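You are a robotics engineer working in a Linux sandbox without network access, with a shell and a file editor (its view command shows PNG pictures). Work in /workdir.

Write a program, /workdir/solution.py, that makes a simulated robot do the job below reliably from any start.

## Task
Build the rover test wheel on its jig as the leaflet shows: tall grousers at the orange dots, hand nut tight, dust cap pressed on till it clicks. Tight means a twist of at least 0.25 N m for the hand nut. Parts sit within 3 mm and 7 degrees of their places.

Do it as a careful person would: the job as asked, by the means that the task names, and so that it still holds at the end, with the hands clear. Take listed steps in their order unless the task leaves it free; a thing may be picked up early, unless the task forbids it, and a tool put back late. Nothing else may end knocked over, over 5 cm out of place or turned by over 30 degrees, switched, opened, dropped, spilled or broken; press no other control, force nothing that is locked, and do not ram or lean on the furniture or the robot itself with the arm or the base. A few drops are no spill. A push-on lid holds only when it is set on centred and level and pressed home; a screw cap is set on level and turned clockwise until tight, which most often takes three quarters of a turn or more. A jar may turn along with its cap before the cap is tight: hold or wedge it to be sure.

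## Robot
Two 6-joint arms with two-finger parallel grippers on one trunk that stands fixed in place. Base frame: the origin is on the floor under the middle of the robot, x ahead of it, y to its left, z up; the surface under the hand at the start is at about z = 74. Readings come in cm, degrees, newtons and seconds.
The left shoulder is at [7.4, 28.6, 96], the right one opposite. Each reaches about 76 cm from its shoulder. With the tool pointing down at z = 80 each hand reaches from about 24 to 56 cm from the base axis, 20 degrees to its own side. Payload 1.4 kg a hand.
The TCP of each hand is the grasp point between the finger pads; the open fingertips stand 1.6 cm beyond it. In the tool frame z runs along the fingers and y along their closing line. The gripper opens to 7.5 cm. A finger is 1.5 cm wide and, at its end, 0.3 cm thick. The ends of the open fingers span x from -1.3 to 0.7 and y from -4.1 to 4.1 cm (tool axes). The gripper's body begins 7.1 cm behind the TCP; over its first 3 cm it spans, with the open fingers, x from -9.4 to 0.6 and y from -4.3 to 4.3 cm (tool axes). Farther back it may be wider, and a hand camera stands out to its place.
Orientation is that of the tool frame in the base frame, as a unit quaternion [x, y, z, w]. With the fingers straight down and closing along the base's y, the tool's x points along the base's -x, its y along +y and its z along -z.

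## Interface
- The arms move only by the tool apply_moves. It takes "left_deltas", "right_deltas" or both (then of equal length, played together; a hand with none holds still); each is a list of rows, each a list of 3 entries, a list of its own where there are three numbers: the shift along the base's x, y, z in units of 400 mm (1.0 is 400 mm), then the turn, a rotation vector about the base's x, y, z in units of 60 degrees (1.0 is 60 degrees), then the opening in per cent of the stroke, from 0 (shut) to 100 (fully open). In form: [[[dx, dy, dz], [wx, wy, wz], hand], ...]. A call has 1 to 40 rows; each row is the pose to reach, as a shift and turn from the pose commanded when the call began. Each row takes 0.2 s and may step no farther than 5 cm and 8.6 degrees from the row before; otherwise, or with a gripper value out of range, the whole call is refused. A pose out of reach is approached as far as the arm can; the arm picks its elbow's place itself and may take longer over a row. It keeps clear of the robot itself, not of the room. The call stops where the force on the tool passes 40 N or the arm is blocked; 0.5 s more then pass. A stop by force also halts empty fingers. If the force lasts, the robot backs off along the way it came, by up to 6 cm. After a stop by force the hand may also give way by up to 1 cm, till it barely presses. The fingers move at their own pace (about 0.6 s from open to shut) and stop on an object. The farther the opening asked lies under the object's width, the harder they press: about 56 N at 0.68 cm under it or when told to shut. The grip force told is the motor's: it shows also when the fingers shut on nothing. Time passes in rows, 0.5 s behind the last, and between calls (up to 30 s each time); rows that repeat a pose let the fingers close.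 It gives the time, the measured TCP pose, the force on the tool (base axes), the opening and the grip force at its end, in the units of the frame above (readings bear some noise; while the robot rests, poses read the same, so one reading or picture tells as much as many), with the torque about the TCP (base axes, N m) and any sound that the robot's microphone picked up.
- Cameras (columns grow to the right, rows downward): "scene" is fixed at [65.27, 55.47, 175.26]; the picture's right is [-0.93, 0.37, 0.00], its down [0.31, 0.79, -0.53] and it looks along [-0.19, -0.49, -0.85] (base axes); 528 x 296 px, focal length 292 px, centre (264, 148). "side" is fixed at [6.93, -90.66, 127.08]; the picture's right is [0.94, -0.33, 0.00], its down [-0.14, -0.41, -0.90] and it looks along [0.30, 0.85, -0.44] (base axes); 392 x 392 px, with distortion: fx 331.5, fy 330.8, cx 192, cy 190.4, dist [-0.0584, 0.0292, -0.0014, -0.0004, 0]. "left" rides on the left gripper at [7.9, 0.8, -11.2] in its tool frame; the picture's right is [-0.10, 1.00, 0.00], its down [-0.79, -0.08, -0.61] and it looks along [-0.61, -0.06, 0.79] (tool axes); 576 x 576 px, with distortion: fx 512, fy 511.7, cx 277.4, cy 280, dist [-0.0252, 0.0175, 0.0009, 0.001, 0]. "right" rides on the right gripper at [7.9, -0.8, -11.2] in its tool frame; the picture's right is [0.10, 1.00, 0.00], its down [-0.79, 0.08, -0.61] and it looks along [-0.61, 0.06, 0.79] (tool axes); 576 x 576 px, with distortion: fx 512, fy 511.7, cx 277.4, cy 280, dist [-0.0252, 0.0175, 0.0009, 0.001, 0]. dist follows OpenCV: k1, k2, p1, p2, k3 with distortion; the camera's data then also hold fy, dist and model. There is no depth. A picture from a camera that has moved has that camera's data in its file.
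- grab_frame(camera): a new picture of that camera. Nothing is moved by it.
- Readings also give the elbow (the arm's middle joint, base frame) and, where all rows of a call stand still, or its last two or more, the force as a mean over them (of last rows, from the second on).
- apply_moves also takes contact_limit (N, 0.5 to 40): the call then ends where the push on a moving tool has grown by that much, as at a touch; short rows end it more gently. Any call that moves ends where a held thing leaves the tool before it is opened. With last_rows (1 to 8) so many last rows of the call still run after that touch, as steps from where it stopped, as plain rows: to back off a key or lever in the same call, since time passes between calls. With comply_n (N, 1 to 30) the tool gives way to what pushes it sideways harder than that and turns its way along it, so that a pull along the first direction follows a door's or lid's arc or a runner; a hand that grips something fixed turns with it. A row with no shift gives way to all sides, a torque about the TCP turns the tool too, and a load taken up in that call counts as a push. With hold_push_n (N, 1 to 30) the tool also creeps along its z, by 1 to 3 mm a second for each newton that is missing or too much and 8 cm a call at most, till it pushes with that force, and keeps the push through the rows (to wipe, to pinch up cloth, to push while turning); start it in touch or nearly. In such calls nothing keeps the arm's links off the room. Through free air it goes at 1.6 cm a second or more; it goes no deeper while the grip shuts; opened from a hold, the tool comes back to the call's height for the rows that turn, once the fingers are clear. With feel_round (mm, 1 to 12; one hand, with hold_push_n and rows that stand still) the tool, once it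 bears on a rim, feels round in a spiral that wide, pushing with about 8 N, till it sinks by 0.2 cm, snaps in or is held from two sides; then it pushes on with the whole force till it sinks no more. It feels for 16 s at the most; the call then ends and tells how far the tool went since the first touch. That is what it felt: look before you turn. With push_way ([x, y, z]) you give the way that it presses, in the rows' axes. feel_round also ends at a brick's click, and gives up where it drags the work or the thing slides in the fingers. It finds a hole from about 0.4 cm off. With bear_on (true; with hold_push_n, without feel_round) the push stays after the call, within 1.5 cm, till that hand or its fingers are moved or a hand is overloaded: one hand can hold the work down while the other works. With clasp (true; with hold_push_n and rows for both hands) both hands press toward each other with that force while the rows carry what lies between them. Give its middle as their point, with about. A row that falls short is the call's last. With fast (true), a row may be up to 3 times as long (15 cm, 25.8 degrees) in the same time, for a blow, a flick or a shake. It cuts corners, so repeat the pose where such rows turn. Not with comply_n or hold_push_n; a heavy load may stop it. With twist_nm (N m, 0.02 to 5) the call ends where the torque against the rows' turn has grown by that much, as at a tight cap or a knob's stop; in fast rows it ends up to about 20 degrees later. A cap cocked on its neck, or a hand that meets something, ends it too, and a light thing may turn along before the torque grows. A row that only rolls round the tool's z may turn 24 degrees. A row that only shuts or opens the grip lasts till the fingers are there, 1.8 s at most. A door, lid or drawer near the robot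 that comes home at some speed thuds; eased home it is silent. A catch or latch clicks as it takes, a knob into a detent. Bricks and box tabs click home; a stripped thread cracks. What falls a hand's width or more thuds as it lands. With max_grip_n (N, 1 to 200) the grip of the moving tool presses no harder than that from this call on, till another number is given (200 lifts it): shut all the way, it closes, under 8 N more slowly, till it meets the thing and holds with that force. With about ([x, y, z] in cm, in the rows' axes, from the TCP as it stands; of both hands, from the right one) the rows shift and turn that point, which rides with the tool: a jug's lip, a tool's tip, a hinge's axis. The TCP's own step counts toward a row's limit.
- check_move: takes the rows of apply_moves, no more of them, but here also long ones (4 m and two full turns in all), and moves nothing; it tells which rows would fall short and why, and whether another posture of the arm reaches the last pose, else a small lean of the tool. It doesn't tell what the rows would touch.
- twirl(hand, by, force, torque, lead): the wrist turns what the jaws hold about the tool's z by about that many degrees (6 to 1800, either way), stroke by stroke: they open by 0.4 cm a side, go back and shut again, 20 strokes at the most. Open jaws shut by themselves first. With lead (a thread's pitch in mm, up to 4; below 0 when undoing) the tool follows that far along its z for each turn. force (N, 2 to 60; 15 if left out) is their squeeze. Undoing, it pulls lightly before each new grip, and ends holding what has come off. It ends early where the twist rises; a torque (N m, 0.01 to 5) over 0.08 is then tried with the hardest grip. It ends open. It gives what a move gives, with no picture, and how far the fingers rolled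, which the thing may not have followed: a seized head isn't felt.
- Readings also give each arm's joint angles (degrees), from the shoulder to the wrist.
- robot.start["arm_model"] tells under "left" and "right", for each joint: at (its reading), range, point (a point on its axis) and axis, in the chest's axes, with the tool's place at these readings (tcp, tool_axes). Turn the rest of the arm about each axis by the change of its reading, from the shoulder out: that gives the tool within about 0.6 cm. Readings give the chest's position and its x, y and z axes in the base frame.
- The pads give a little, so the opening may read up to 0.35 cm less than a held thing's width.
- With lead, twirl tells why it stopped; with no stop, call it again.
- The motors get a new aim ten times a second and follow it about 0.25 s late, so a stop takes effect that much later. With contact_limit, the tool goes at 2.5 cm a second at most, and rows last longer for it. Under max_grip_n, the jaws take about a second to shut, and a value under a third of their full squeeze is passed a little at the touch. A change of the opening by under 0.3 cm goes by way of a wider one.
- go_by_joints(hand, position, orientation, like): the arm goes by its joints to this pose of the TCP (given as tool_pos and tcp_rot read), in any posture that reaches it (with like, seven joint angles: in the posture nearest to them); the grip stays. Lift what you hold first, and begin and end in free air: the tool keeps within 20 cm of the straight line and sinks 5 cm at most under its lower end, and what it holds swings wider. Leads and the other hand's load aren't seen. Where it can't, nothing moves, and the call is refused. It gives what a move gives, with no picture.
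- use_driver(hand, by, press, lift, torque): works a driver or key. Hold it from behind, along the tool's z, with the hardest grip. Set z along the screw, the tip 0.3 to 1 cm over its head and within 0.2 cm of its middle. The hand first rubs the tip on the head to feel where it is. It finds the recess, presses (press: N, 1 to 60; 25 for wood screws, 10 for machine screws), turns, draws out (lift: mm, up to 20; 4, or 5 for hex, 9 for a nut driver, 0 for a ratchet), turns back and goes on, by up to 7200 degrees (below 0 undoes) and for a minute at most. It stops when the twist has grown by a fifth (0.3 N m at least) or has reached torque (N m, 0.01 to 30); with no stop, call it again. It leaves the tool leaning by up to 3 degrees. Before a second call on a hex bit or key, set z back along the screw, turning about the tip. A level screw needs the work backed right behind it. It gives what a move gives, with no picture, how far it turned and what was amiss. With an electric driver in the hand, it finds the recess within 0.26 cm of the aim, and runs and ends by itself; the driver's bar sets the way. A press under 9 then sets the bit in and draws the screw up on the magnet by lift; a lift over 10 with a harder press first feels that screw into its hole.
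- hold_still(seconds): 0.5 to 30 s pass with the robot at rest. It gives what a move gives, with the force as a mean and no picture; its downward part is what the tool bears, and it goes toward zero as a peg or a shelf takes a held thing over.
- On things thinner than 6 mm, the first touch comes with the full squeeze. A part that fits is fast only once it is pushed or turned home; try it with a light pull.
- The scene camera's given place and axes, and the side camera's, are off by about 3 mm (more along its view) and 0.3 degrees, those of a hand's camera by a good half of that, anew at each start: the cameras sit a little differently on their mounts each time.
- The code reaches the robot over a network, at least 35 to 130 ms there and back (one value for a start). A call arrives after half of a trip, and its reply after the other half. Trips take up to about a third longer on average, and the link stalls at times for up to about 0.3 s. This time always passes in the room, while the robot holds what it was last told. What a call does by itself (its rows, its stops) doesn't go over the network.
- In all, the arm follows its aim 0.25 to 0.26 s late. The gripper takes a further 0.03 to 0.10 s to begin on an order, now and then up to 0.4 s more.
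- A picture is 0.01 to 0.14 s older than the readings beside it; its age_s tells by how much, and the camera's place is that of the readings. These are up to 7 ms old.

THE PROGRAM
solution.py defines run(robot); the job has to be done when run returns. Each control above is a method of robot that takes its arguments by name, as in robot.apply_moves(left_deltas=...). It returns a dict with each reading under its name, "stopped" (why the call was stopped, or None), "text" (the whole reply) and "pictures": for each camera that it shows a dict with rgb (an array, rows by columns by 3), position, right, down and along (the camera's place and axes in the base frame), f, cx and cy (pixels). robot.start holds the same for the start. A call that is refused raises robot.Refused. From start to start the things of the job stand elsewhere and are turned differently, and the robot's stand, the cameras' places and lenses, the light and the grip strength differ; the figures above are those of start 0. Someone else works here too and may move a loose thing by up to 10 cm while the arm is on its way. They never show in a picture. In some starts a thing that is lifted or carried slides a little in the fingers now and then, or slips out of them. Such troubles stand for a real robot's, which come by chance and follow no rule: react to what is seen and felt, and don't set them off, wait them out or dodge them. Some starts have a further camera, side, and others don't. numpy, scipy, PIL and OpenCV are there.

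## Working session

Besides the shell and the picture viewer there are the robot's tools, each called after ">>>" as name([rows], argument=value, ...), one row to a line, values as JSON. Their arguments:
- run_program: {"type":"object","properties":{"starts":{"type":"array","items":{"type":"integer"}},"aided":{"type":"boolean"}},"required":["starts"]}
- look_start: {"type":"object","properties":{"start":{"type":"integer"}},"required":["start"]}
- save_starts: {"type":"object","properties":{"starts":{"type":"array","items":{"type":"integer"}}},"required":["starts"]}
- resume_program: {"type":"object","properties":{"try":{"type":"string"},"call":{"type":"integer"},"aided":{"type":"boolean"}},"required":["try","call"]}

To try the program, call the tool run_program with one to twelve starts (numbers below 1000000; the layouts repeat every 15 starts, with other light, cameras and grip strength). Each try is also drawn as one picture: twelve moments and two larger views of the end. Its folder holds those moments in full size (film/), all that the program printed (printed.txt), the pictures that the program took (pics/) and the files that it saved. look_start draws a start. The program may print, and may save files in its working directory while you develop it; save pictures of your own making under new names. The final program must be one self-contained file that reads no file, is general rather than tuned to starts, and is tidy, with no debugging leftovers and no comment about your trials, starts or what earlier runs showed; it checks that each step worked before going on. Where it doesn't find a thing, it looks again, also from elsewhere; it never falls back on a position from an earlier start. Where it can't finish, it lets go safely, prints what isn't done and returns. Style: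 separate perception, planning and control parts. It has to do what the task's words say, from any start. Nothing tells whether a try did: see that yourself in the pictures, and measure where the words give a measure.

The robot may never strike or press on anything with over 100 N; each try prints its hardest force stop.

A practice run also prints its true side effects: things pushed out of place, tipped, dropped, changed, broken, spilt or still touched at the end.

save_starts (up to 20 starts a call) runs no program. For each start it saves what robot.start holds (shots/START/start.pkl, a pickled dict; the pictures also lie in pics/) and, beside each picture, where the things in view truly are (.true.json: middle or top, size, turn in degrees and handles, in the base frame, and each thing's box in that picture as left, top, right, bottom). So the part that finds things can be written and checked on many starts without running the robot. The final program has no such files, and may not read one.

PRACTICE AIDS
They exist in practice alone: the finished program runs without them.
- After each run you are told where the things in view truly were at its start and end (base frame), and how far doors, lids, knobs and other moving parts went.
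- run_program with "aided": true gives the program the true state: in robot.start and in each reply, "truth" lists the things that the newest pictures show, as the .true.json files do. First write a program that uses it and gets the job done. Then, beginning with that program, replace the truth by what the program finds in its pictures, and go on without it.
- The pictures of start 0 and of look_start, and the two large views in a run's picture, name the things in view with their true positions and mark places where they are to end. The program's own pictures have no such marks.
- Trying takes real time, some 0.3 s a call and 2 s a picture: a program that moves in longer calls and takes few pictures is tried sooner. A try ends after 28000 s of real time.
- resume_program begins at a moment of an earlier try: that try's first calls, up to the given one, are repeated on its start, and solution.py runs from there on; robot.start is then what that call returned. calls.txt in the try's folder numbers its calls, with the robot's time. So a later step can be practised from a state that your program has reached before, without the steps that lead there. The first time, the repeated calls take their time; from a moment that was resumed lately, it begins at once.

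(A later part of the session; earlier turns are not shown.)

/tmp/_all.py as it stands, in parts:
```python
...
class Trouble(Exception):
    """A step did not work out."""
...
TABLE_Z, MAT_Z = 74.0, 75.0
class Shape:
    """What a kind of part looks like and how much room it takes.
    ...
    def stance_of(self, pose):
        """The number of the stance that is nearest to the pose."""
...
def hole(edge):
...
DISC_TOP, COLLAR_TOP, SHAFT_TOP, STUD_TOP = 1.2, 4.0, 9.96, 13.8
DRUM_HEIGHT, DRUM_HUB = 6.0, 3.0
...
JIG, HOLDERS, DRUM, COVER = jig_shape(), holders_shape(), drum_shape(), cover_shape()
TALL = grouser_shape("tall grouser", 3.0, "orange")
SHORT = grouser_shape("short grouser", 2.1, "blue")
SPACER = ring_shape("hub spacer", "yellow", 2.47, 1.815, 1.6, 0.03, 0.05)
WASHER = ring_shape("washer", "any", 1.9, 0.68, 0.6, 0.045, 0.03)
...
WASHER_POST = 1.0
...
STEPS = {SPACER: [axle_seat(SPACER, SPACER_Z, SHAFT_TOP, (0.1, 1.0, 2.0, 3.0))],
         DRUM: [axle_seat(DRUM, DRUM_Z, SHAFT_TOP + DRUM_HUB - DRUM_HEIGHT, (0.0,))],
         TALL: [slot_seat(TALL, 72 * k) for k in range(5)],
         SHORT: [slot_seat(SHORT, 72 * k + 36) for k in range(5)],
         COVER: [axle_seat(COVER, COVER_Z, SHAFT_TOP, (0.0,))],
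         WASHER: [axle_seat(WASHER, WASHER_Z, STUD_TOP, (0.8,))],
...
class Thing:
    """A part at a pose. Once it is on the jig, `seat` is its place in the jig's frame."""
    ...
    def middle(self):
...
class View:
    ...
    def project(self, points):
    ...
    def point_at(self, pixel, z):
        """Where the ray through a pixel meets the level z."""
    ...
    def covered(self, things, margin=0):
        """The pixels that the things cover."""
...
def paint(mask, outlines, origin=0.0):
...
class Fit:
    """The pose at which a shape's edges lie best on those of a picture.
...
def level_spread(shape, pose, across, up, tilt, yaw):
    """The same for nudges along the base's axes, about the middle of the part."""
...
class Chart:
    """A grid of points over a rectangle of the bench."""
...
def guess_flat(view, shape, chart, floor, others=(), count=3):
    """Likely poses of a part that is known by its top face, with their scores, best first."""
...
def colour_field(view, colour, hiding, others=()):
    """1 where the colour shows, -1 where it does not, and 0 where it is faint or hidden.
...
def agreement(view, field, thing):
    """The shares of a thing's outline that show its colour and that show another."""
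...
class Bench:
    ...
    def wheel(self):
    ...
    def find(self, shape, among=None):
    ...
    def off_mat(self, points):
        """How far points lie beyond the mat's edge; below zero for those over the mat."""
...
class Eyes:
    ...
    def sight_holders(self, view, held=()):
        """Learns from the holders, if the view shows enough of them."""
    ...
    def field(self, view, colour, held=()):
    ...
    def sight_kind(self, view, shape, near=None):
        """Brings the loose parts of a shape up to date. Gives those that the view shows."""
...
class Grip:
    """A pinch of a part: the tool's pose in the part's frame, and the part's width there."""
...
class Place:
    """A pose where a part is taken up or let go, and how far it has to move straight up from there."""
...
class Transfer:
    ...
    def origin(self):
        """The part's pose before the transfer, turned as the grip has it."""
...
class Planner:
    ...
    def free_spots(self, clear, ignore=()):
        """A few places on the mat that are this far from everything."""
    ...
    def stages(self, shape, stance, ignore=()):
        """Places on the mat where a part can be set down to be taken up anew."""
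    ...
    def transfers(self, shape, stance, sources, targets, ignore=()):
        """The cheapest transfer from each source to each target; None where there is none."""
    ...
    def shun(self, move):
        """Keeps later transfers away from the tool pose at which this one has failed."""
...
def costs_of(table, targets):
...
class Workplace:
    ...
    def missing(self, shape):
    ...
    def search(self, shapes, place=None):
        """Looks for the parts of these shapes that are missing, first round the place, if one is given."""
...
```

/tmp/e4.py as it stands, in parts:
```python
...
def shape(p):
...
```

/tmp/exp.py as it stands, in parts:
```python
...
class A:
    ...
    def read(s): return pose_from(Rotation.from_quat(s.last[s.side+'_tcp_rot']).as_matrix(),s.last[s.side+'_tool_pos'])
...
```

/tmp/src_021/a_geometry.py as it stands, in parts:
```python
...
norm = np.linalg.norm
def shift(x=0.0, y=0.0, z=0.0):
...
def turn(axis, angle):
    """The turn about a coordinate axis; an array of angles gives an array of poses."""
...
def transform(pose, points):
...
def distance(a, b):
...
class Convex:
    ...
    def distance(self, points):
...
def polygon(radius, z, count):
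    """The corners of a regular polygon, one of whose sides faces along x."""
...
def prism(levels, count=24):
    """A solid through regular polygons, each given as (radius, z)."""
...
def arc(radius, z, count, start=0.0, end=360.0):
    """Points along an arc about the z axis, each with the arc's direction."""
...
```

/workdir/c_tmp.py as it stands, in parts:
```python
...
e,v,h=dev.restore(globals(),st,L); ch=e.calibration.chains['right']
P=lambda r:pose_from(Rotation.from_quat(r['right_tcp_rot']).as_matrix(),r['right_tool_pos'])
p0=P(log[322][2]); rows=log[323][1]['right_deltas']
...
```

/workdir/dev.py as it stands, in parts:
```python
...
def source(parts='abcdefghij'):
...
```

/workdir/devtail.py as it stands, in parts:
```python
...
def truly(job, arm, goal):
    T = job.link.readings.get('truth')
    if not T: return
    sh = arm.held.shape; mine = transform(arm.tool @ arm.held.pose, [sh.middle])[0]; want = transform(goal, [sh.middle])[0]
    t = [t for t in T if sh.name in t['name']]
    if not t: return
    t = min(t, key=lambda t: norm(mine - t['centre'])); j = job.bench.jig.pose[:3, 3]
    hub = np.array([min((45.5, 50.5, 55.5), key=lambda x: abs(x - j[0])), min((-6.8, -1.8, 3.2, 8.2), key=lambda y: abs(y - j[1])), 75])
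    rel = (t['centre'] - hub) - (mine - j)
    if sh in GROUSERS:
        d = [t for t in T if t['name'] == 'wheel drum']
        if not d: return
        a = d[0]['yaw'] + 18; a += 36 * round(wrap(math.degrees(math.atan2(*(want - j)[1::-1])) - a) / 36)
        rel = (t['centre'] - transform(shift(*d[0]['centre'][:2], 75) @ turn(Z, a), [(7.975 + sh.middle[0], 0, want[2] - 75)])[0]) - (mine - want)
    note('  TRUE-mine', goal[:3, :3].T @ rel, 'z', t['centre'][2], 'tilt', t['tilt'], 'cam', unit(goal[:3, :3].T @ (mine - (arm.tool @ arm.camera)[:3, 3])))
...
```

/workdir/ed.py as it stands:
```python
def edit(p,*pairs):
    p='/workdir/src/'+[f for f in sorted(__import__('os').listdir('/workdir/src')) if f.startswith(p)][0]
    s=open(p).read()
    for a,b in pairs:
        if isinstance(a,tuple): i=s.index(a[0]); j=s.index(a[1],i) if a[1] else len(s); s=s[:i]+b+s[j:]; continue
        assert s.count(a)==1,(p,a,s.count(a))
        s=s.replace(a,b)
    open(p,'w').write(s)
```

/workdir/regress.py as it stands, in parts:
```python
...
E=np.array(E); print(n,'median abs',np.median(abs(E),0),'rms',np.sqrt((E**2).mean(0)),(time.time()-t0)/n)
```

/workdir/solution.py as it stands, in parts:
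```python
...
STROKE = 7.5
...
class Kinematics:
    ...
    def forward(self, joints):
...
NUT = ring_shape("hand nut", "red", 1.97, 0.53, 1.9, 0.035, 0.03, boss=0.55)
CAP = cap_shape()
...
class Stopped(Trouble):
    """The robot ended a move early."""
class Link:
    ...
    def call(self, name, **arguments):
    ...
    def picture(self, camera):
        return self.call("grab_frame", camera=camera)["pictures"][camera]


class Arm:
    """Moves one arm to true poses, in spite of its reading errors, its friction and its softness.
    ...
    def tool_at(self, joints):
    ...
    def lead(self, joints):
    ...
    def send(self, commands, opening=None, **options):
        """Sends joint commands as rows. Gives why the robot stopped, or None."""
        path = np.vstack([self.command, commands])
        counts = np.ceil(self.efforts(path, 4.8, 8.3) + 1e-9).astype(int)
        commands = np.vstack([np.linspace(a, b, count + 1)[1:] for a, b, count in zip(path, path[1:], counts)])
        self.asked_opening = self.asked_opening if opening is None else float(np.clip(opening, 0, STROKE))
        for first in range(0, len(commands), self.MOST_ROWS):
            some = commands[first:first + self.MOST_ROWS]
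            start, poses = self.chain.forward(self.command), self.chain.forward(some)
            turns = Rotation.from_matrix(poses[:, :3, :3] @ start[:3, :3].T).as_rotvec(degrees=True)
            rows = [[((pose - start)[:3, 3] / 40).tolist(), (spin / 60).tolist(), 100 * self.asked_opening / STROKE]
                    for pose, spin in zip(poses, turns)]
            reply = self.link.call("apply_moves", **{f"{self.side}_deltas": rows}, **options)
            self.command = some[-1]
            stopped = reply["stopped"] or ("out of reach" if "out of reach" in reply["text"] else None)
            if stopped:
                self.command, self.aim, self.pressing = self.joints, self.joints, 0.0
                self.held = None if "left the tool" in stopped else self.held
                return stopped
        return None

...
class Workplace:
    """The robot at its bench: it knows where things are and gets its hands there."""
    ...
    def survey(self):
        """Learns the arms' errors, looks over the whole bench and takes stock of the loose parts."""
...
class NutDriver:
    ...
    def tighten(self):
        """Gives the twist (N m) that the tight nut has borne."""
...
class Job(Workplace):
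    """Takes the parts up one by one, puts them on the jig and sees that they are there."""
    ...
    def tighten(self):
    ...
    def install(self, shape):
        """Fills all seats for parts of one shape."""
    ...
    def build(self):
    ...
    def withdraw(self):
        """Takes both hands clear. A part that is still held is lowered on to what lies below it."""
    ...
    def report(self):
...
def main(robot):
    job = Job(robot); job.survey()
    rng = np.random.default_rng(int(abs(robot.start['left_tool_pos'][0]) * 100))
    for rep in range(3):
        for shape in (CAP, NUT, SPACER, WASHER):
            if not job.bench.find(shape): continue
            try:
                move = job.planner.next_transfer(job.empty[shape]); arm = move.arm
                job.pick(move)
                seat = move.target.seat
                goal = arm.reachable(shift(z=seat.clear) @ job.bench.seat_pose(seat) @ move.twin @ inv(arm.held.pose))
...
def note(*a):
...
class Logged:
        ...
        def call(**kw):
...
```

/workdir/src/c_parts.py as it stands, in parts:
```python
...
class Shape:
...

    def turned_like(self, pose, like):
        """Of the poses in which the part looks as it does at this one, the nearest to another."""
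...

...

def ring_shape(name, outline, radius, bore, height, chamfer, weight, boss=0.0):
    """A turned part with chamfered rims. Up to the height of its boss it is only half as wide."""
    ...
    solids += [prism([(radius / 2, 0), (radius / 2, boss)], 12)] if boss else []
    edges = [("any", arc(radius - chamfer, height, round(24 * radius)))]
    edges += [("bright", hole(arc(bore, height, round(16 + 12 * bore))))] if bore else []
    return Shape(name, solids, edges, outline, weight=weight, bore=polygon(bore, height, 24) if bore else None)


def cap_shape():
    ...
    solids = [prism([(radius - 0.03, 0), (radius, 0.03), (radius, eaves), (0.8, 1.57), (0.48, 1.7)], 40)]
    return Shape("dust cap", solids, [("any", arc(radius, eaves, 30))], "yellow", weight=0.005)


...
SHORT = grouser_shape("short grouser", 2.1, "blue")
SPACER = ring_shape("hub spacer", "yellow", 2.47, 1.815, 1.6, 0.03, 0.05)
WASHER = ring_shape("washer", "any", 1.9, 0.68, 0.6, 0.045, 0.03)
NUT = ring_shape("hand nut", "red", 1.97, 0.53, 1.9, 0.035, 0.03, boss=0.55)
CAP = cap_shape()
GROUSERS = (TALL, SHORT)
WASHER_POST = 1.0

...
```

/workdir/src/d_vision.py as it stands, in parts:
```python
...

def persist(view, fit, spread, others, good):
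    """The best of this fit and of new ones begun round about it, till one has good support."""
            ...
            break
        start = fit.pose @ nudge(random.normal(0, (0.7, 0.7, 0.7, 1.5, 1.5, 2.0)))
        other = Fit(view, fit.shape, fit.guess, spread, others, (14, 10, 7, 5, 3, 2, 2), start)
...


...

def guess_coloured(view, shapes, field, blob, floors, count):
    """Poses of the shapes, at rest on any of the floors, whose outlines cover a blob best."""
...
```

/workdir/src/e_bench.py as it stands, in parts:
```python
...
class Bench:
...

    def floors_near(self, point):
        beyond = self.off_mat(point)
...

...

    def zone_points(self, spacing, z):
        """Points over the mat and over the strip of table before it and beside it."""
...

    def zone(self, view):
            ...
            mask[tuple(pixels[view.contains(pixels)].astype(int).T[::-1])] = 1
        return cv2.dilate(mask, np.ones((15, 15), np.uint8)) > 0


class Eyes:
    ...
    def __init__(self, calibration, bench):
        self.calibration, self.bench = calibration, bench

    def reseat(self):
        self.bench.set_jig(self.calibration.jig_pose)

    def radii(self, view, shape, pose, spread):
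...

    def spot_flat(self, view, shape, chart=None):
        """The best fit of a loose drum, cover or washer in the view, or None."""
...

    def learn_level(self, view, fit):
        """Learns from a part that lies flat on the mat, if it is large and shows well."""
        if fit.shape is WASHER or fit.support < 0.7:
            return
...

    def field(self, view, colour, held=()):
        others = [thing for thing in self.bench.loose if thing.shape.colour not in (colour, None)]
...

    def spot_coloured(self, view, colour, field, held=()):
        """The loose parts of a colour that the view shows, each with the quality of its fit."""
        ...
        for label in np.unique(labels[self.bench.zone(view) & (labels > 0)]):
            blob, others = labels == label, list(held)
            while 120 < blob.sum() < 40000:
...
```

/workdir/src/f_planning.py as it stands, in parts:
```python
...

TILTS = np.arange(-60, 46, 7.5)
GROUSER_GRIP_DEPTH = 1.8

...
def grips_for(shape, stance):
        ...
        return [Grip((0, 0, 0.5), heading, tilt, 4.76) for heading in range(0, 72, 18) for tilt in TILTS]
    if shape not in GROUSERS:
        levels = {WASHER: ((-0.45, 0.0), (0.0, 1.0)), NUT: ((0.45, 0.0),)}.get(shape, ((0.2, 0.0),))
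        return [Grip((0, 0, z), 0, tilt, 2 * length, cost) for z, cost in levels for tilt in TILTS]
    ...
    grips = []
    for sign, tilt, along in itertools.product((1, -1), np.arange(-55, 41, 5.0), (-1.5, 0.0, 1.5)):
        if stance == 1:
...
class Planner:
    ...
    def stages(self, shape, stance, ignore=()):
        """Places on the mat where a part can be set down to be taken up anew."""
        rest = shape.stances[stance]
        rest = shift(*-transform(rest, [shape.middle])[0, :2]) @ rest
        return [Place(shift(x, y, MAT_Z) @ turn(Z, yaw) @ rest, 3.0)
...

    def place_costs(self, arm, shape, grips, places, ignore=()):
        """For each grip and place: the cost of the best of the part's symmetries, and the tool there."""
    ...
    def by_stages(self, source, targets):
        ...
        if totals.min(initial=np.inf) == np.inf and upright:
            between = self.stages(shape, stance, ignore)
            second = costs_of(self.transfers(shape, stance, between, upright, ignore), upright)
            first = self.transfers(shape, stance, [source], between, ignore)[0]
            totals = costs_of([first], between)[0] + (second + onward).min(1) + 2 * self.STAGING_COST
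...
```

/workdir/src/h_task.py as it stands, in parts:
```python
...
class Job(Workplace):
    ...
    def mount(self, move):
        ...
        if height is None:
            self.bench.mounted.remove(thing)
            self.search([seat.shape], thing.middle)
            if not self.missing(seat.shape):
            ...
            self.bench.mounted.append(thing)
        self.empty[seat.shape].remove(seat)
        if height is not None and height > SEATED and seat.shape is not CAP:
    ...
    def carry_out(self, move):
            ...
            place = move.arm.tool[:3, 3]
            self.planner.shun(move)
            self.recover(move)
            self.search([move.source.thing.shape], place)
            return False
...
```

```bash
cd /workdir; grep -h "DROP\|TROUBLE\|ODD\|FOUND \[\]" runs/022*/notes.txt | cut -c1-150
```

```text
[61 t173 cpu65] DROP dust cap 2 15 [53.39  9.01 86.82] [([52.5, 16.5, 75.8], 0)]
[75 t199 cpu66] DROP hand nut 2 8 [ 55.74 -12.35  91.3 ] [([53.3, -23.6, 75.9], 0)]
[89 t222 cpu67] DROP hub spacer 2 7 [58.89 -1.51 92.78] [([62.7, 8.5, 75.8], 0)]
[103 t247 cpu68] DROP washer 2 8 [ 59.23 -14.1   90.77] [([63.0, -25.3, 76.3], 0)]
[108 t259 cpu69] TROUBLE the dust cap is not where it was
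[122 t281 cpu70] DROP hand nut 2 8 [ 55.99 -12.07  91.42] [([53.4, -23.4, 75.9], 0)]
[136 t305 cpu72] DROP hub spacer 2 8 [59.71  0.23 91.12] [([62.4, 8.8, 75.8], 0)]
[150 t329 cpu73] DROP washer 2 8 [ 59.41 -13.94  91.02] [([62.9, -25.2, 76.3], 0)]
[164 t353 cpu75] DROP dust cap 2 15 [53.19  9.12 86.26] [([52.6, 16.5, 75.8], 0)]
[178 t375 cpu76] DROP hand nut 2 8 [ 56.03 -12.29  91.36] [([53.5, -23.5, 75.9], 0)]
[192 t400 cpu77] DROP hub spacer 2 8 [59.33  0.24 91.07] [([62.0, 9.0, 75.8], 0)]
[206 t424 cpu79] DROP washer 2 8 [ 59.27 -14.12  90.46] [([62.9, -25.3, 76.3], 0)]
[61 t184 cpu59] DROP dust cap 2 8 [46.02  3.92 90.51] [([43.5, 14.2, 75.8], 0)]
[75 t207 cpu60] DROP hand nut 2 8 [43.91 -9.35 91.53] [([38.9, -17.3, 75.9], 0)]
[89 t230 cpu62] DROP hub spacer 2 8 [50.29  7.46 91.01] [([53.4, 19.1, 75.8], 0)]
[103 t252 cpu63] DROP washer 2 8 [49.2  -9.57 90.97] [([53.1, -20.1, 76.3], 0)]
[117 t274 cpu65] DROP dust cap 2 8 [46.5   4.09 90.35] [([43.7, 14.4, 75.8], 0)]
[131 t298 cpu66] DROP hand nut 2 8 [43.52 -9.71 91.33] [([38.8, -17.1, 75.9], 0)]
[145 t320 cpu67] DROP hub spacer 2 8 [50.46  7.89 91.04] [([53.1, 19.3, 75.8], 0)]
[159 t345 cpu69] DROP washer 2 8 [49.61 -9.77 90.54] [([53.0, -20.2, 76.3], 0)]
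[173 t368 cpu71] DROP dust cap 2 8 [45.79  3.7  90.56] [([43.7, 14.1, 75.8], 0)]
[187 t392 cpu72] DROP hand nut 2 8 [43.8  -8.99 91.76] [([38.8, -17.0, 75.9], 0)]
[201 t416 cpu74] DROP hub spacer 2 8 [50.86  7.54 90.87] [([52.9, 19.4, 75.8], 0)]
[217 t443 cpu76] DROP washer 2 8 [49.02 -9.29 90.36] [([53.0, -20.3, 76.3], 0)]
[61 t182 cpu60] DROP dust cap 2 7 [44.99  7.56 91.07] [([41.3, 18.0, 75.8], 0)]
[75 t204 cpu61] DROP hand nut 2 9 [47.92 -6.5  89.53] [([46.4, -19.5, 75.9], 0)]
[89 t230 cpu63] DROP hub spacer 7 15 [44.26 21.7  95.33] [([37.9, 34.1, 81.6], 7)]
[97 t246 cpu65] FOUND []
[109 t266 cpu66] DROP washer 2 8 [49.2  -3.99 90.71] [([53.0, -14.6, 76.4], 36)]
[117 t283 cpu70] FOUND []
[129 t304 cpu71] DROP dust cap 2 7 [45.53  7.55 91.33] [([41.5, 18.2, 75.8], 0)]
[143 t325 cpu72] DROP hand nut 2 9 [47.8  -6.38 89.85] [([46.4, -19.2, 75.9], 0)]
[151 t342 cpu73] TROUBLE the fingers missed the dust cap
[165 t363 cpu75] DROP hand nut 2 9 [48.15 -6.71 89.82] [([46.5, -19.2, 75.9], 0)]
[61 t180 cpu63] DROP dust cap 2 8 [51.17 14.88 90.48] [([49.1, 26.3, 75.8], 0)]
[74 t200 cpu64] DROP hand nut 2 8 [50.47  0.55 91.38] [([46.6, -11.8, 75.9], 0)]
[87 t220 cpu65] DROP hub spacer 2 7 [53.61 14.13 92.77] [([56.9, 24.7, 75.8], 0)]
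[101 t244 cpu67] DROP washer 2 8 [54.27  0.58 90.68] [([58.0, -10.4, 76.3], 0)]
[115 t268 cpu68] DROP dust cap 2 8 [51.37 15.23 90.49] [([49.4, 26.5, 75.8], 0)]
[128 t289 cpu70] DROP hand nut 2 8 [50.43  0.98 91.16] [([46.7, -11.6, 75.9], 0)]
[143 t319 cpu71] DROP hub spacer 2 7 [53.41 13.89 92.92] [([56.6, 24.8, 75.8], 0)]
[157 t342 cpu73] DROP washer 2 8 [53.98  0.72 90.99] [([56.8, -5.0, 75.3], 0)]
[171 t367 cpu75] DROP dust cap 2 8 [51.23 15.36 90.25] [([49.5, 26.6, 75.8], 0)]
[184 t388 cpu76] DROP hand nut 2 8 [50.29  1.   90.79] [([46.8, -11.5, 75.9], 0)]
[201 t422 cpu78] DROP hub spacer 2 7 [53.16 13.97 92.61] [([56.4, 24.7, 75.8], 0)]
[215 t446 cpu80] DROP washer 2 7 [52.31  3.76 91.39] [([56.9, -4.7, 75.3], 0)]
```

```bash
cd /workdir; cp -r src /tmp/src_022; python - <<'EOF'
from ed import edit
edit('c',
("""    def turned_like(self""","""    def rests(self, stance, step):
        \"\"\"The poses, turn by turn, in which the part rests in a stance with its middle over the origin.\"\"\"
        rest = self.stances[stance]
        rest = shift(*-transform(rest, [self.middle])[0, :2]) @ rest
        return turn(Z, np.arange(0, 360 if abs(rest[Z, Z]) < 0.9 else max(self.period, 1), step)) @ rest

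    def turned_like(self"""),
("def ring_shape(name, outline, radius, bore, height, chamfer, weight, boss=0.0):","""ON_ITS_RIM, UPSIDE_DOWN = turn(Y, 90), turn(Y, 180)


def ring_shape(name, outline, radius, bore, height, chamfer, weight, boss=0.0, lying=()):"""),
("""    return Shape(name, solids, edges, outline, weight=weight, bore=polygon(bore, height, 24) if bore else None)
""","""    return Shape(name, solids, edges, outline, lying=lying, weight=weight, bore=polygon(bore, height, 24))
"""),
("""    edges += [("bright", hole(arc(bore, height, round(16 + 12 * bore))))] if bore else []
""",""),
("""    edges = [("any", arc(radius - chamfer, height, round(24 * radius)))]
""","""    edges = [("any", arc(radius - chamfer, height, round(24 * radius))),
             ("bright", hole(arc(bore, height, round(16 + 12 * bore))))]
"""),
("""    return Shape("dust cap", solids, [("any", arc(radius, eaves, 30))], "yellow", weight=0.005)""",
"""    return Shape("dust cap", solids, [("any", arc(radius, eaves, 30))], "yellow", lying=(ON_ITS_RIM, UPSIDE_DOWN),
                 weight=0.005)"""),
("1.6, 0.03, 0.05)","1.6, 0.03, 0.05, lying=(ON_ITS_RIM,))"),
("0.03, boss=0.55)","0.03, boss=0.55, lying=(ON_ITS_RIM, UPSIDE_DOWN))"),
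("""GROUSERS = (TALL, SHORT)
""","""DOTS = Shape("orange dots", [prism([(0.9, DRUM_HEIGHT - 0.1), (0.9, DRUM_HEIGHT)], 12).moved(turn(Z, 72 * k) @ shift(6.8))
                             for k in range(5)])
GROUSERS = (TALL, SHORT)
# The wide parts, and the heights of the faces on which a fallen part may come to rest.
PERCHES = {JIG: DISC_TOP, DRUM: DRUM_HEIGHT, COVER: 0.4}
"""),
)
edit('d',
("def persist(view, fit, spread, others, good):","def persist(view, fit, spread, others, good, swing=1.5):"),
("(0.7, 0.7, 0.7, 1.5, 1.5, 2.0)","(0.7, 0.7, 0.7, swing, swing, swing + 0.5)"),
(("def guess_coloured",None),'''def guess_coloured(view, rests, field, blob, floors, count):
    """Of parts at rest at the origin, those that cover a blob best when moved to it on one of the floors."""
    pixel = np.argwhere(blob).mean(0)[::-1]
    depth = norm(view.point_at(pixel, floors[0] + 2) - view.pose[:3, 3])
    scale, half = min(1.0, 10 * depth / view.focal[0]), 64
    warp = np.c_[np.eye(2) * scale, half - scale * pixel]
    patch = cv2.warpAffine(np.where(blob, field, np.minimum(field, 0)), warp, (2 * half,) * 2)

    def moved(rest, floor, place):
        x, y, _ = view.point_at(place, floor + rest.middle[Z])
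        return Thing(rest.shape, shift(x, y, floor) @ rest.pose)

    guesses = []
    for rest, floor in itertools.product(rests, floors):
        outlines = [(outline - pixel) * scale + half for outline in view.outlines(moved(rest, floor, pixel))]
        corner = np.floor(np.vstack(outlines).min(0))
        size = np.ceil(np.vstack(outlines).max(0) - corner).astype(int) + 1
        if size.max() < 2 * half:
            template = np.float32(paint(np.zeros(size[::-1], np.uint8), outlines, corner))
            if rest.shape is SPACER:
                template *= 0.8
            _, score, _, place = cv2.minMaxLoc(cv2.matchTemplate(patch, template, cv2.TM_CCORR))
            guesses.append((score, moved(rest, floor, pixel + (place - corner) / scale)))
    return [thing for _, thing in sorted(guesses, key=lambda guess: -guess[0])[:count]]
'''))
edit('e',
(("    def floors_near","    def zone_points"),'''    def perches(self, shape):
        """The wide parts on which a fallen part of this shape may rest, each with the height of its top."""
        return [(thing, thing.pose[Z, 3] + PERCHES[thing.shape]) for thing in self.things
                if thing.shape in PERCHES and thing.shape is not shape]

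    def floors_behind(self, view, pixel, fallen):
        """The heights of the floors on which a small part seen at this pixel may rest."""
        beyond = self.off_mat(view.point_at(pixel, MAT_Z + 1.5))
        floors = [z for z, possible in ((MAT_Z, beyond < 3), (TABLE_Z, beyond > -3)) if possible]
        return floors + [z for thing, z in self.perches(None)
                         if fallen and norm((view.point_at(pixel, z + 0.8) - thing.middle)[:2]) < 10.5]

    def can_rest(self, thing, floor):
        if floor != TABLE_Z:
            return self.off_mat(thing.middle) < 0.7
        return self.off_mat(transform(thing.pose, thing.shape.corners)).min() > -0.7 and self.off_mat(thing.middle) < 6

'''),
("""        return cv2.dilate(mask, np.ones((15, 15), np.uint8)) > 0
""","""        return (cv2.dilate(mask, np.ones((15, 15), np.uint8)) > 0) | view.covered(thing for thing, _ in self.perches(None))
"""),
("""        self.calibration, self.bench = calibration, bench

    def reseat""","""        self.calibration, self.bench = calibration, bench
        # Parts of these shapes may have fallen: they may lie any way up, on other parts or against them.
        self.fallen = set()

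    def reseat"""),
(("    def spot_flat","    def learn_level"),'''    def leaning(self, view, shape, guess, others):
        """The fit of a part that may lean on something, begun from a rough guess."""
        spread = level_spread(shape, guess, 1.5, 1.0, 20.0, 20.0) + self.calibration.spread(view, guess)
        fit = Fit(view, shape, guess, spread, others, (14, 10, 7, 5, 3, 2, 2))
        fit = persist(view, fit, spread, others, 0.9, swing=min(50 / shape.radius, 15))
        # It cannot lie lower than the floor, so it is that much nearer to the camera.
        thing = Thing(shape, fit.pose)
        floor = MAT_Z if self.bench.off_mat(thing.middle) < -shape.radius else TABLE_Z
        sunk, sight = floor - transform(fit.pose, shape.corners)[:, Z].min(), view.pose[:3, 3] - thing.middle
        fit.pose = shift(*sight * max(sunk, 0) / sight[Z]) @ fit.pose
        fit.support *= 1 - np.clip(sunk - 0.5, 0, 1)
        return fit

    def spot_flat(self, view, shape, chart=None):
        """The best fit of a loose drum, cover or washer in the view, or None."""
        bench, chart = self.bench, chart or self.bench.chart
        others = [thing for thing in bench.things if thing.shape is not shape or thing.seat is not None]
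        guesses = rough = [pose for _, pose in guess_flat(view, shape, chart, MAT_Z, others)]
        if shape is WASHER:
            raised = [pose for _, pose in guess_flat(view, shape, chart, MAT_Z + WASHER_POST, others)]
            guesses = ([pose for pose in guesses if distance(pose, bench.post.pose) > 2.8]
                       + [pose for pose in raised if distance(pose, bench.post.pose) < 2.5])
        known = [thing.pose for thing in bench.find(shape)]
        fits = [self.fit(view, shape, pose, level_spread(shape, pose, 0.4, 0.05, 0.1, 4.0), others)
                for pose in guesses + known if bench.off_mat(pose[:3, 3]) < 2]
        fit = max(fits, key=lambda fit: fit.count * fit.support, default=None)
        if fit and fit.support > 0.25:
            slack = level_spread(shape, fit.guess, 1.0, 0.05, 0.1, 8.0)
            fits.append(persist(view, fit, slack + self.calibration.spread(view, fit.guess), others, 0.7))
        if shape in self.fallen and not any(fit.seen > 0.3 and fit.support > 0.8 for fit in fits):
            for thing, z in bench.perches(shape):
                around = Chart(thing.middle[X] + np.array([-14, 14]), thing.middle[Y] + np.array([-14, 14]))
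                rough = rough + [pose for _, pose in guess_flat(view, shape, around, z, count=2)]
            leaning = [self.leaning(view, shape, pose, others) for pose in rough + known if bench.off_mat(pose[:3, 3]) < 6]
            fits += [fit for fit in leaning if fit.support > (0.78 if shape is WASHER else 0.6)]
        fits = [fit for fit in fits if fit.seen > 0.3 and fit.support > (0.7 if shape is WASHER else 0.45)]
        return max(fits, key=lambda fit: fit.support * math.sqrt(fit.seen), default=None)

'''),
("if fit.shape is WASHER or fit.support < 0.7:","if fit.shape is WASHER or fit.shape in self.fallen or fit.support < 0.7:"),
(("    def field(self","    def spot_coloured"),'''    def field(self, view, colour):
        """Where a colour shows that is not that of the wheel."""
        bench = self.bench
        hiding = bench.wheel + bench.find(DRUM)
        if self.fallen.intersection(self.COLOURED[colour]):
            hiding = ([thing for thing in hiding if thing.shape.colour] + [bench.jig] * (colour == "blue")
                      + [Thing(DOTS, thing.pose) for thing in bench.find(DRUM, hiding)])
        others = [thing for thing in bench.loose if thing.shape.colour not in (colour, None)]
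        return colour_field(view, colour, hiding, [*others, bench.holders])

    def rate(self, view, field, fit, floor, trust=1.0):
        """How well a fit explains a blob, its quality from 0 to 1, and the part; None if it will not do."""
        thing = Thing(fit.shape, fit.pose)
        hits, misses = agreement(view, field, thing)
        if fit.support < 0.55 or hits < 0.5 or misses > 0.3 * hits or not self.bench.can_rest(thing, floor):
            return None
        # A grouser's outline may fit either way round; what was seen before tips the balance.
        if fit.shape in GROUSERS and any(map(thing.resembles, self.bench.loose)):
            trust *= 1.4
        return trust * fit.count * fit.support / (1 + fit.error), fit.support * fit.seen, thing

    def explain(self, view, shapes, field, blob, others):
        """The part that explains a coloured blob best, with a quality from 0 to 1; or None."""
        bench, pixel, fallen = self.bench, np.argwhere(blob).mean(0)[::-1], self.fallen.intersection(shapes)
        # From close by, a part's size in the picture may tell its height better than the arm's readings do.
        close = blob.sum() > 2500
        doubt = 5 if close else 1
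        sigma = math.sqrt(doubt * self.calibration.spread(view, shift(*view.point_at(pixel, MAT_Z + 1.5)))[Z, Z])
        lifts = sigma * np.array([0, -1, 1, -2, 2] if close and sigma > 0.2 else [0])
        others = [*others, bench.holders] + [thing for thing in bench.things
                                             if thing.seat is not None or thing.shape not in shapes]
        rests = [Thing(shape, pose) for shape in shapes for stance in range(len(shape.stances))
                 if stance == 0 or shape in GROUSERS or shape in fallen for pose in shape.rests(stance, 15)]
        options, rough = [], []
        for floor in bench.floors_behind(view, pixel, fallen):
            guesses = guess_coloured(view, rests, field, blob, floor + lifts, 12 if close or fallen else 5)
            rough += [(guess, floor) for guess in guesses[:2]]
            for guess in guesses:
                slack = level_spread(guess.shape, guess.pose, 0.3, 0.05, 0.3, 10.0)
                spread = slack + doubt * self.calibration.spread(view, guess.pose)
                fit = Fit(view, guess.shape, guess.pose, spread, others, (8, 6, 4, 2.5, 2) if close else (6, 4, 2.5, 2))
                options.append(self.rate(view, field, fit, floor))
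        if blob.sum() > 500 and not any(option and option[1] > 0.8 for option in options):
            rough += [(thing, MAT_Z) for thing in bench.loose if norm(view.project([thing.middle])[0] - pixel) < 40]
            options += [self.rate(view, field, self.leaning(view, guess.shape, guess.pose, others), floor, 0.8)
                        for guess, floor in rough if guess.shape in fallen]
        return max(filter(None, options), key=lambda option: option[0], default=(None,))[1:] or None

'''),
("def spot_coloured(self, view, colour, field, held=()):","def spot_coloured(self, view, colour, field):"),
("blob, others = labels == label, list(held)","blob, others = labels == label, []"),
)
edit('f',
("""    if shape not in GROUSERS:
        levels""","""    if shape not in GROUSERS and stance == 1:
        return [Grip((share * height, 0, -0.7), heading, tilt, 2 * length, frame=ON_ITS_RIM)
                for share in (0.6, 0.75) for heading in (0, 180) for tilt in LEANS]
    if shape not in GROUSERS and stance == 2:
        return [Grip((0, 0, 0.2 - height), 0, tilt, 2 * length, frame=UPSIDE_DOWN) for tilt in LEANS]
    if shape not in GROUSERS:
        levels"""),
("TILTS = np.arange(-60, 46, 7.5)\n","TILTS, LEANS = np.arange(-60, 46, 7.5), np.arange(-55, 41, 5.0)\n"),
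("(1, -1), np.arange(-55, 41, 5.0), (-1.5","(1, -1), LEANS, (-1.5"),
(("        rest = shape.stances[stance]\n        rest = shift","    def place_costs"),"""        return [Place(shift(x, y, MAT_Z) @ rest, 3.0)
                for x, y in self.free_spots(shape.radius + 1.5, ignore) for rest in shape.rests(stance, 20)]

"""),
("""            between = self.stages(shape, stance, ignore)
            second = costs_of(self.transfers(shape, stance, between, upright, ignore), upright)
""","""            # A round part that is upside down goes by way of its rim.
            halfway = stance if shape in GROUSERS else min(stance, 1)
            between = self.stages(shape, halfway, ignore)
            second = costs_of(self.transfers(shape, halfway, between, upright, ignore), upright)
"""),
)
edit('h',
("""            self.planner.shun(move)
""","""            self.planner.shun(move)
            self.eyes.fallen.add(move.source.thing.shape)
"""),
("""            self.bench.mounted.remove(thing)
""","""            self.bench.mounted.remove(thing)
"""),
)
EOF
cat regress.py | head -30; sed -n '/^def transform/,/^def /p' src/a_geometry.py | head -12; python dry2.py
```

```text
# regress.py RUN... : loose coloured parts at the looks before picks, against the truth
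import dev,sys,warnings,time,re; warnings.simplefilter('ignore')
dev.load_dev(globals()); note=lambda *a:None; S={s.name:s for s in STEPS}; E=[]; t0=time.time(); n=0
for run in sys.argv[1:]:
    st,LL=dev.looks(run); txt=open(f'runs/{run}/notes.txt').read()
    ks={int(m[0]):m[1] for m in re.findall(r'\[(\d+) [^\]]*\] (?:pick \w+|TROUBLE the) (\w+ \w+) (?:\[|is not)',txt)}
    for L in LL:
        sh=S.get(ks.get(L['k']))
        if not sh or not sh.colour or not L['truth']: continue
        e,v,h=dev.restore(globals(),st,L); e.sight_holders(v); found=e.sight_kind(v,sh); n+=1
        j=L['jig'][:3,3]; hub=np.array([min((45.5,50.5,55.5),key=lambda x:abs(x-j[0])),min((-6.8,-1.8,3.2,8.2),key=lambda y:abs(y-j[1])),75])
        J=e.bench.jig.pose@shift(*-hub); T=[t for t in L['truth'] if t['name']==sh.name and t['centre'][2]<79]
        aim=transform(v.tool,[(0,0,6)])[0]; t=min(T,key=lambda t:norm(transform(J,[t['centre']])[0]-aim)); c=transform(J,[t['centre']])[0]
        f=min(found,key=lambda f:norm(f.middle-c),default=None)
        if f is None or norm(f.middle-c)>2.5: print(run,L['k'],sh.name,'MISSED'); continue
        dy=wrap(yaw_of(f.shape.turned_like(f.pose,turn(Z,t['yaw'])))-t['yaw']) if sh in GROUSERS and c[2]>77 else 0
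        E.append([*(f.middle-c),dy])
        if abs(dy)>4 or norm(f.middle-c)>0.7: print(run,L['k'],L['side'],sh.name,f.middle-c,round(dy))
        for f in found:
            if min(norm(transform(J,[t['centre']])[0]-f.middle) for t in L['truth'] if t['name']==f.shape.name)>2.5 if any(t['name']==f.shape.name for t in L['truth']) else True: print(run,L['k'],'FALSE',f.shape.name,f.middle)
E=np.array(E); print(n,'median abs',np.median(abs(E),0),'rms',np.sqrt((E**2).mean(0)),(time.time()-t0)/n)
def transform(pose, points):
    return np.asarray(points) @ np.swapaxes(pose[..., :3, :3], -1, -2) + pose[..., None, :3, 3]


def skew(v):
The wheel is built: the hand nut bore 0.60 N m and the dust cap clicked.
0 459.4000000000004 15.339987606000001
The wheel is built: the hand nut bore 0.60 N m and the dust cap clicked.
1 514.2000000000003 16.945029202999997
```

```bash
cd /workdir; python - <<'EOF'
from ed import edit
edit('h',
(("            self.bench.mounted.remove(thing)\n            self.search","        self.empty[seat.shape].remove"),"""            self.eyes.fallen.add(seat.shape)
            self.search([seat.shape], thing.middle)
            if not self.missing(seat.shape):
                self.bench.mounted.remove(thing)
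                raise Trouble(f"the {seat.shape.name} has fallen off")
"""))
s=open('regress.py').read()
s=s.replace("for run in sys.argv[1:]:","F=sys.argv[1]=='F'\nfor run in sys.argv[2:]:").replace("e.sight_holders(v); found","e.fallen=set(STEPS) if F else set(); e.sight_holders(v); found")
s=s.replace("        E.append(","        if sh not in GROUSERS and sh.stance_of(f.pose) or abs(f.pose[2,2])>0.9 and abs(f.pose[2,2])<0.998: print(run,L['k'],sh.name,'STANCE',sh.stance_of(f.pose),f.pose[2,:3])\n        E.append(")
s=s.replace("if not sh or not sh.colour or","if not sh or").replace("ks={int(m[0]):m[1] for m in re.findall(r'\\[(\\d+) [^\\]]*\\] (?:pick \\w+|TROUBLE the) (\\w+ \\w+) (?:\\[|is not)',txt)}","ks={int(m[0]):m[1] for m in re.findall(r'\\[(\\d+) [^\\]]*\\] (?:pick \\w+|TROUBLE the) (\\w+ \\w+|washer) (?:\\[|is not)',txt)}")
s=s.replace("t['name']==sh.name","sh.name in t['name']").replace("t['name']==f.shape.name","f.shape.name in t['name']").replace("e.sight_kind(v,sh)","e.sight_kind(v,sh,transform(v.tool,[(0,0,6)])[0])")
open('regress.py','w').write(s)
EOF
(python regress.py N 021_start31 021_start38 > /tmp/r1.txt 2>&1 &); python regress.py F 021_start31 021_start38 2>&1 | tail -30; cat /tmp/r1.txt
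```

```text
021_start31 178 left short grouser [-0.05 -0.28 -0.22] -4
021_start38 287 short grouser STANCE 0 [ 0.   -0.1   0.99]
43 median abs [0.03 0.05 0.04 0.  ] rms [0.06 0.08 0.07 1.03] 1.4862218291260476
021_start31 178 left short grouser [-0.05 -0.28 -0.22] -4
021_start38 168 left tall grouser [-0.   -0.01  0.04] 179
43 median abs [0.03 0.05 0.04 0.  ] rms [ 0.06  0.08  0.07 27.36] 0.7301522410193155
```

```bash
cd /workdir; cat > m_stress.py <<'EOF'
CHANCE = {SPACER: 0.5, DRUM: 0.3, TALL: 0.25, SHORT: 0.25, COVER: 0.5, WASHER: 0.7, NUT: 0.7, CAP: 0.7}
def main(robot):
    job = Job(robot)
    rng = np.random.default_rng(int(abs(robot.start['left_tool_pos'][0] * 100 + robot.start['right_tool_pos'][1] * 1000)))
    follow, go, state, count = Arm.follow, Workplace.go, {}, {}
    def go2(s, arm, *a, **k):
        sh = arm.held and arm.held.shape
        state['drop'] = sh and rng.random() < CHANCE[sh] and count.get(sh, 0) < 2
        try: go(s, arm, *a, **k)
        finally: state['drop'] = False
    def follow2(arm, rows, *a, **k):
        if not state.get('drop') or len(rows) < 13: return follow(arm, rows, *a, **k)
        sh = arm.held.shape; count[sh] = count.get(sh, 0) + 1
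        n = int(rng.integers(1, max(2, int(0.7 * (len(rows) - 8))) + 1)); rows = rows[:n + 3]
        cmds = np.array([r + arm.lead(r) for r in rows])
        cmds = cmds[-38:]
        start, poses = arm.chain.forward(arm.command), arm.chain.forward(cmds)
        turns = Rotation.from_matrix(poses[:, :3, :3] @ start[:3, :3].T).as_rotvec(degrees=True)
        R = [[((p - start)[:3, 3] / 40).tolist(), (s / 60).tolist(), 0 if i < n else 100 * (arm.opening + 0.6) / STROKE] for i, (p, s) in enumerate(zip(poses, turns))]
        arm.link.call('apply_moves', **{arm.side + '_deltas': R})
        arm.command, arm.aim, arm.held, arm.asked_opening = cmds[-1], rows[-1], None, arm.opening
        arm.link.call('grab_frame', camera='scene'); p = arm.tool_at(rows[n])[:3, 3]
        T = sorted([t for t in arm.link.readings['truth'] if sh.name in t['name']], key=lambda t: norm(p[:2] - t['centre'][:2]) + 50 * (abs(t['centre'][2] - 80.7) < 0.15 and t['tilt'] < 5))[:1]
        note('DROP', sh.name, n, p, 'jig', job.bench.jig.pose[:2, 3], [(t['centre'], t['tilt']) for t in T])
        raise Stopped('injected')
    Workplace.go, Arm.follow = go2, follow2
    job.SEARCH_VIEWS = 10
    job.survey()
    for shape in STEPS:
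        try:
            job.install(shape)
        except Trouble as e:
            note('GIVE UP', e); print('GIVE UP', e)
            if shape in (SPACER, DRUM): break
            if shape is NUT: break
            job.withdraw()
        if shape is NUT and rng.random() < 2:
            job.bench.mounted.pop(); job.bench.mounted.append(Thing(NUT, job.bench.jig.pose @ STEPS[NUT][0].pose, STEPS[NUT][0].pose))
            try: job.tighten()
            except Trouble as e: note('GIVE UP', e)
    job.withdraw(); print(job.report())
EOF
python -c "import dev; dev.build('m_stress.py')"; python -c "
exec(open('/workdir/solution.py').read())"; rm -rf /tmp/src_023; cp -r src /tmp/src_023
```

```text
(no output)
```

>>> run_program(starts=[0,2,4,6], aided=true)

```text
start 0: the program ran to its end; ended at 1203 s after 521 calls; force stops 0; side effects: none; picture: runs/023_start0/film.png
truly, at the start (base frame, cm): hub spacer middle [29.5, -0.6, 75.8], turned -131.0 degrees; wheel drum middle [46.6, 38.4, 78.0], turned -111.0 degrees; tall grouser middle [26.5, 8.8, 77.8], turned -94.0 degrees; short grouser middle [32.4, -12.1, 77.8], turned 113.0 degrees; tall grouser middle [35.7, 17.1, 77.8], turned 169.0 degrees; short grouser middle [32.6, -19.2, 77.8], turned -139.0 degrees; tall grouser middle [23.0, 22.8, 76.8], turned 69.0 degrees; short grouser middle [29.7, -22.8, 77.8], turned -180.0 degrees; tall grouser middle [31.6, 25.6, 77.8], turned -67.0 degrees; short grouser middle [24.0, -26.2, 77.8], turned -171.0 degrees; tall grouser middle [32.3, 33.1, 77.8], turned -7.0 degrees; short grouser middle [32.9, -37.7, 77.8], turned -88.0 degrees; wheel cover middle [47.0, -36.3, 75.8], turned -90.0 degrees; thick washer middle [53.0, -20.3,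 76.3], turned -90.0 degrees; hand nut middle [41.3, -20.1, 75.9], turned 11.0 degrees; dust cap middle [38.0, 11.7, 75.8], turned 94.0 degrees
truly, at the end (base frame, cm): hub spacer middle [45.5, -1.7, 79.8], turned -136.0 degrees; wheel drum middle [45.5, -1.8, 80.6], turned -89.0 degrees; tall grouser middle [48.5, -10.7, 80.7], turned -72.0 degrees; short grouser middle [42.6, 6.8, 80.7], turned 109.0 degrees; tall grouser middle [48.3, 7.3, 80.7], turned 73.0 degrees; short grouser middle [36.5, -1.9, 80.7], turned -179.0 degrees; tall grouser middle [37.8, 3.7, 80.7], turned 145.0 degrees; short grouser middle [52.8, 3.6, 80.7], turned 37.0 degrees; tall grouser middle [55.0, -1.6, 80.7], turned 1.0 degrees; short grouser middle [42.8, -10.4, 80.7], turned -107.0 degrees; tall grouser middle [38.0, -7.4, 80.7], turned -143.0 degrees; short grouser middle [52.9, -7.0, 80.7], turned -35.0 degrees; wheel cover middle [45.5, -1.7, 84.4], turned -18.0 degrees; thick washer middle [51.3, -10.8, 75.3], turned -11.0 degrees; hand nut middle [45.5, -1.8, 86.7], turned 21.0 degrees; dust cap middle [45.5, -1.8, 88.7], turned 80.0 degrees
GIVE UP the washer does not get to its place
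Not done: 1 x washer not fitted.

start 2: the program ran to its end; ended at 1009 s after 485 calls; force stops 0; side effects: none; picture: runs/023_start2/film.png
truly, at the start (base frame, cm): hub spacer middle [62.8, 8.4, 75.8], turned 105.0 degrees; wheel drum middle [54.7, 32.1, 78.0], turned 92.0 degrees; tall grouser middle [41.0, -2.5, 77.8], turned -68.0 degrees; short grouser middle [41.5, -9.8, 77.8], turned 28.0 degrees; tall grouser middle [35.1, 3.9, 77.8], turned 90.0 degrees; short grouser middle [46.9, -24.2, 77.8], turned 25.0 degrees; tall grouser middle [47.0, 10.2, 77.8], turned -31.0 degrees; short grouser middle [43.8, -28.3, 77.8], turned -111.0 degrees; tall grouser middle [47.0, 18.0, 77.8], turned -57.0 degrees; short grouser middle [34.4, -30.4, 77.8], turned -61.0 degrees; tall grouser middle [37.2, 23.9, 77.8], turned 85.0 degrees; short grouser middle [33.8, -38.9, 77.8], turned 163.0 degrees; wheel cover middle [57.5, -46.2, 75.8], turned -24.0 degrees; thick washer middle [63.0, -25.3, 76.3], turned -90.0 degrees; hand nut middle [53.4, -24.0, 75.9], turned 162.0 degrees; dust cap middle [52.2, 16.7, 75.8], turned 107.0 degrees
truly, at the end (base frame, cm): hub spacer middle [55.4, -6.8, 79.8], turned 89.0 degrees; wheel drum middle [55.5, -6.8, 80.6], turned 53.0 degrees; tall grouser middle [58.3, -15.8, 80.7], turned -73.0 degrees; short grouser middle [62.9, -1.7, 80.7], turned 35.0 degrees; tall grouser middle [48.0, -1.1, 80.7], turned 143.0 degrees; short grouser middle [52.9, 1.8, 80.7], turned 108.0 degrees; tall grouser middle [58.6, 2.2, 80.7], turned 71.0 degrees; short grouser middle [62.7, -12.2, 80.7], turned -37.0 degrees; tall grouser middle [47.8, -12.2, 80.7], turned -145.0 degrees; short grouser middle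 [52.6, -15.3, 80.7], turned -109.0 degrees; tall grouser middle [65.0, -6.9, 80.7], turned -1.0 degrees; short grouser middle [46.5, -6.6, 80.7], turned 179.0 degrees; wheel cover middle [55.5, -6.8, 84.4], turned -20.0 degrees; thick washer middle [55.6, -6.7, 85.4], turned -81.0 degrees; hand nut middle [55.5, -6.8, 86.7], turned 11.0 degrees; dust cap middle [55.5, -6.8, 88.7], turned 145.0 degrees
The wheel is built: the hand nut bore 0.57 N m and the dust cap clicked.

start 4: the program ran to its end; ended at 1350 s after 565 calls; force stops 2, the hardest at 40 N; side effects: none; picture: runs/023_start4/film.png
truly, at the start (base frame, cm): hub spacer middle [53.5, 18.9, 75.8], turned 67.0 degrees; wheel drum middle [41.3, 40.9, 78.0], turned 179.0 degrees; tall grouser middle [24.6, 7.4, 77.8], turned -51.0 degrees; short grouser middle [27.7, -5.3, 77.8], turned 20.0 degrees; tall grouser middle [25.9, 14.4, 77.8], turned -48.0 degrees; short grouser middle [25.2, -9.7, 77.8], turned 84.0 degrees; tall grouser middle [33.2, 20.9, 77.8], turned -7.0 degrees; short grouser middle [28.5, -21.6, 77.8], turned -79.0 degrees; tall grouser middle [28.5, 22.5, 77.8], turned -5.0 degrees; short grouser middle [37.5, -24.8, 77.8], turned -1.0 degrees; tall grouser middle [29.3, 38.4, 77.8], turned 103.0 degrees; short grouser middle [26.8, -37.5, 77.8], turned 100.0 degrees; wheel cover middle [43.0, -46.2, 75.8], turned -27.0 degrees; thick washer middle [53.0, -20.3, 76.3], turned -90.0 degrees; hand nut middle [38.9, -17.5, 75.9], turned -31.0 degrees; dust cap middle [43.5, 14.0, 75.8], turned -154.0 degrees
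truly, at the end (base frame, cm): hub spacer middle [45.5, -1.7, 79.8], turned 34.0 degrees; wheel drum middle [45.5, -1.8, 80.6], turned 128.0 degrees; tall grouser middle [34.0, -2.0, 75.5], turned -90.0 degrees; short grouser middle [52.6, 3.8, 80.7], turned 38.0 degrees; tall grouser middle [38.1, -7.7, 80.7], turned -142.0 degrees; short grouser middle [42.4, 6.7, 80.7], turned 110.0 degrees; tall grouser middle [48.1, 7.3, 80.7], turned 74.0 degrees; short grouser middle [43.0, -10.4, 80.7], turned -106.0 degrees; tall grouser middle [48.8, -10.7, 80.7], turned -70.0 degrees; short grouser middle [53.0, -6.8, 80.7], turned -34.0 degrees; tall grouser middle [37.7, 3.5, 80.7], turned 146.0 degrees; short grouser middle [36.5, -2.1, 80.7], turned -178.0 degrees; wheel cover middle [45.5, -1.8, 84.4], turned 54.0 degrees; hand nut middle [45.5, -1.8, 86.7], turned 6.0 degrees; dust cap middle [45.5, -1.8, 88.7], turned -177.0 degrees
GIVE UP the tall grouser does not get to its place
GIVE UP the washer does not get to its place
Not done: 1 x tall grouser not fitted; 1 x washer not fitted; a short grouser is not seen to sit in its place.

start 6: the program ran to its end; ended at 1425 s after 627 calls; force stops 0; side effects: none; picture: runs/023_start6/film.png
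truly, at the start (base frame, cm): hub spacer middle [30.1, 40.7, 75.8], turned 11.0 degrees; wheel drum middle [47.0, 37.7, 78.0], turned -90.0 degrees; tall grouser middle [27.7, 11.7, 77.8], turned -1.0 degrees; short grouser middle [31.0, -4.4, 77.8], turned 8.0 degrees; tall grouser middle [35.4, 22.1, 77.8], turned 31.0 degrees; short grouser middle [29.2, -10.8, 77.8], turned -12.0 degrees; tall grouser middle [24.6, 24.2, 77.8], turned -113.0 degrees; short grouser middle [38.3, -17.8, 77.8], turned 114.0 degrees; tall grouser middle [34.8, 33.1, 77.8], turned -140.0 degrees; short grouser middle [34.7, -23.7, 77.8], turned -115.0 degrees; tall grouser middle [29.2, 35.2, 77.8], turned -180.0 degrees; short grouser middle [29.8, -26.6, 77.8], turned -134.0 degrees; wheel cover middle [45.2, -40.2, 75.8], turned -37.0 degrees; thick washer middle [53.0, -15.3, 76.3], turned -90.0 degrees; hand nut middle [46.4, -19.5, 75.9], turned 143.0 degrees; dust cap middle [41.1, 18.0, 75.8], turned 179.0 degrees
truly, at the end (base frame, cm): hub spacer middle [45.5, 3.3, 79.8], turned -89.0 degrees; wheel drum middle [45.5, 3.3, 80.6], turned -163.0 degrees; tall grouser middle [48.2, -5.8, 80.7], turned -73.0 degrees; short grouser middle [50.1, 7.5, 76.9], turned 36.0 degrees; tall grouser middle [38.0, 8.9, 80.7], turned 143.0 degrees; short grouser middle [52.9, 8.4, 80.7], turned 35.0 degrees; tall grouser middle [55.0, 3.1, 80.7], turned -1.0 degrees; short grouser middle [43.8, -7.6, 76.0], turned 0.0 degrees; tall grouser middle [37.8, -2.2, 80.7], turned -145.0 degrees; short grouser middle [52.7, -2.2, 80.7], turned -38.0 degrees; tall grouser middle [48.6, 12.2, 80.7], turned 71.0 degrees; short grouser middle [42.6, -5.3, 80.7], turned -109.0 degrees; wheel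 cover middle [45.5, 3.2, 84.4], turned -18.0 degrees; thick washer middle [45.4, 3.3, 85.4], turned -93.0 degrees; hand nut middle [45.5, 3.2, 86.7], turned 98.0 degrees; dust cap middle [45.5, 3.2, 88.7], turned 167.0 degrees
GIVE UP the short grouser does not get to its place
Not done: 2 x short grouser not fitted.
```

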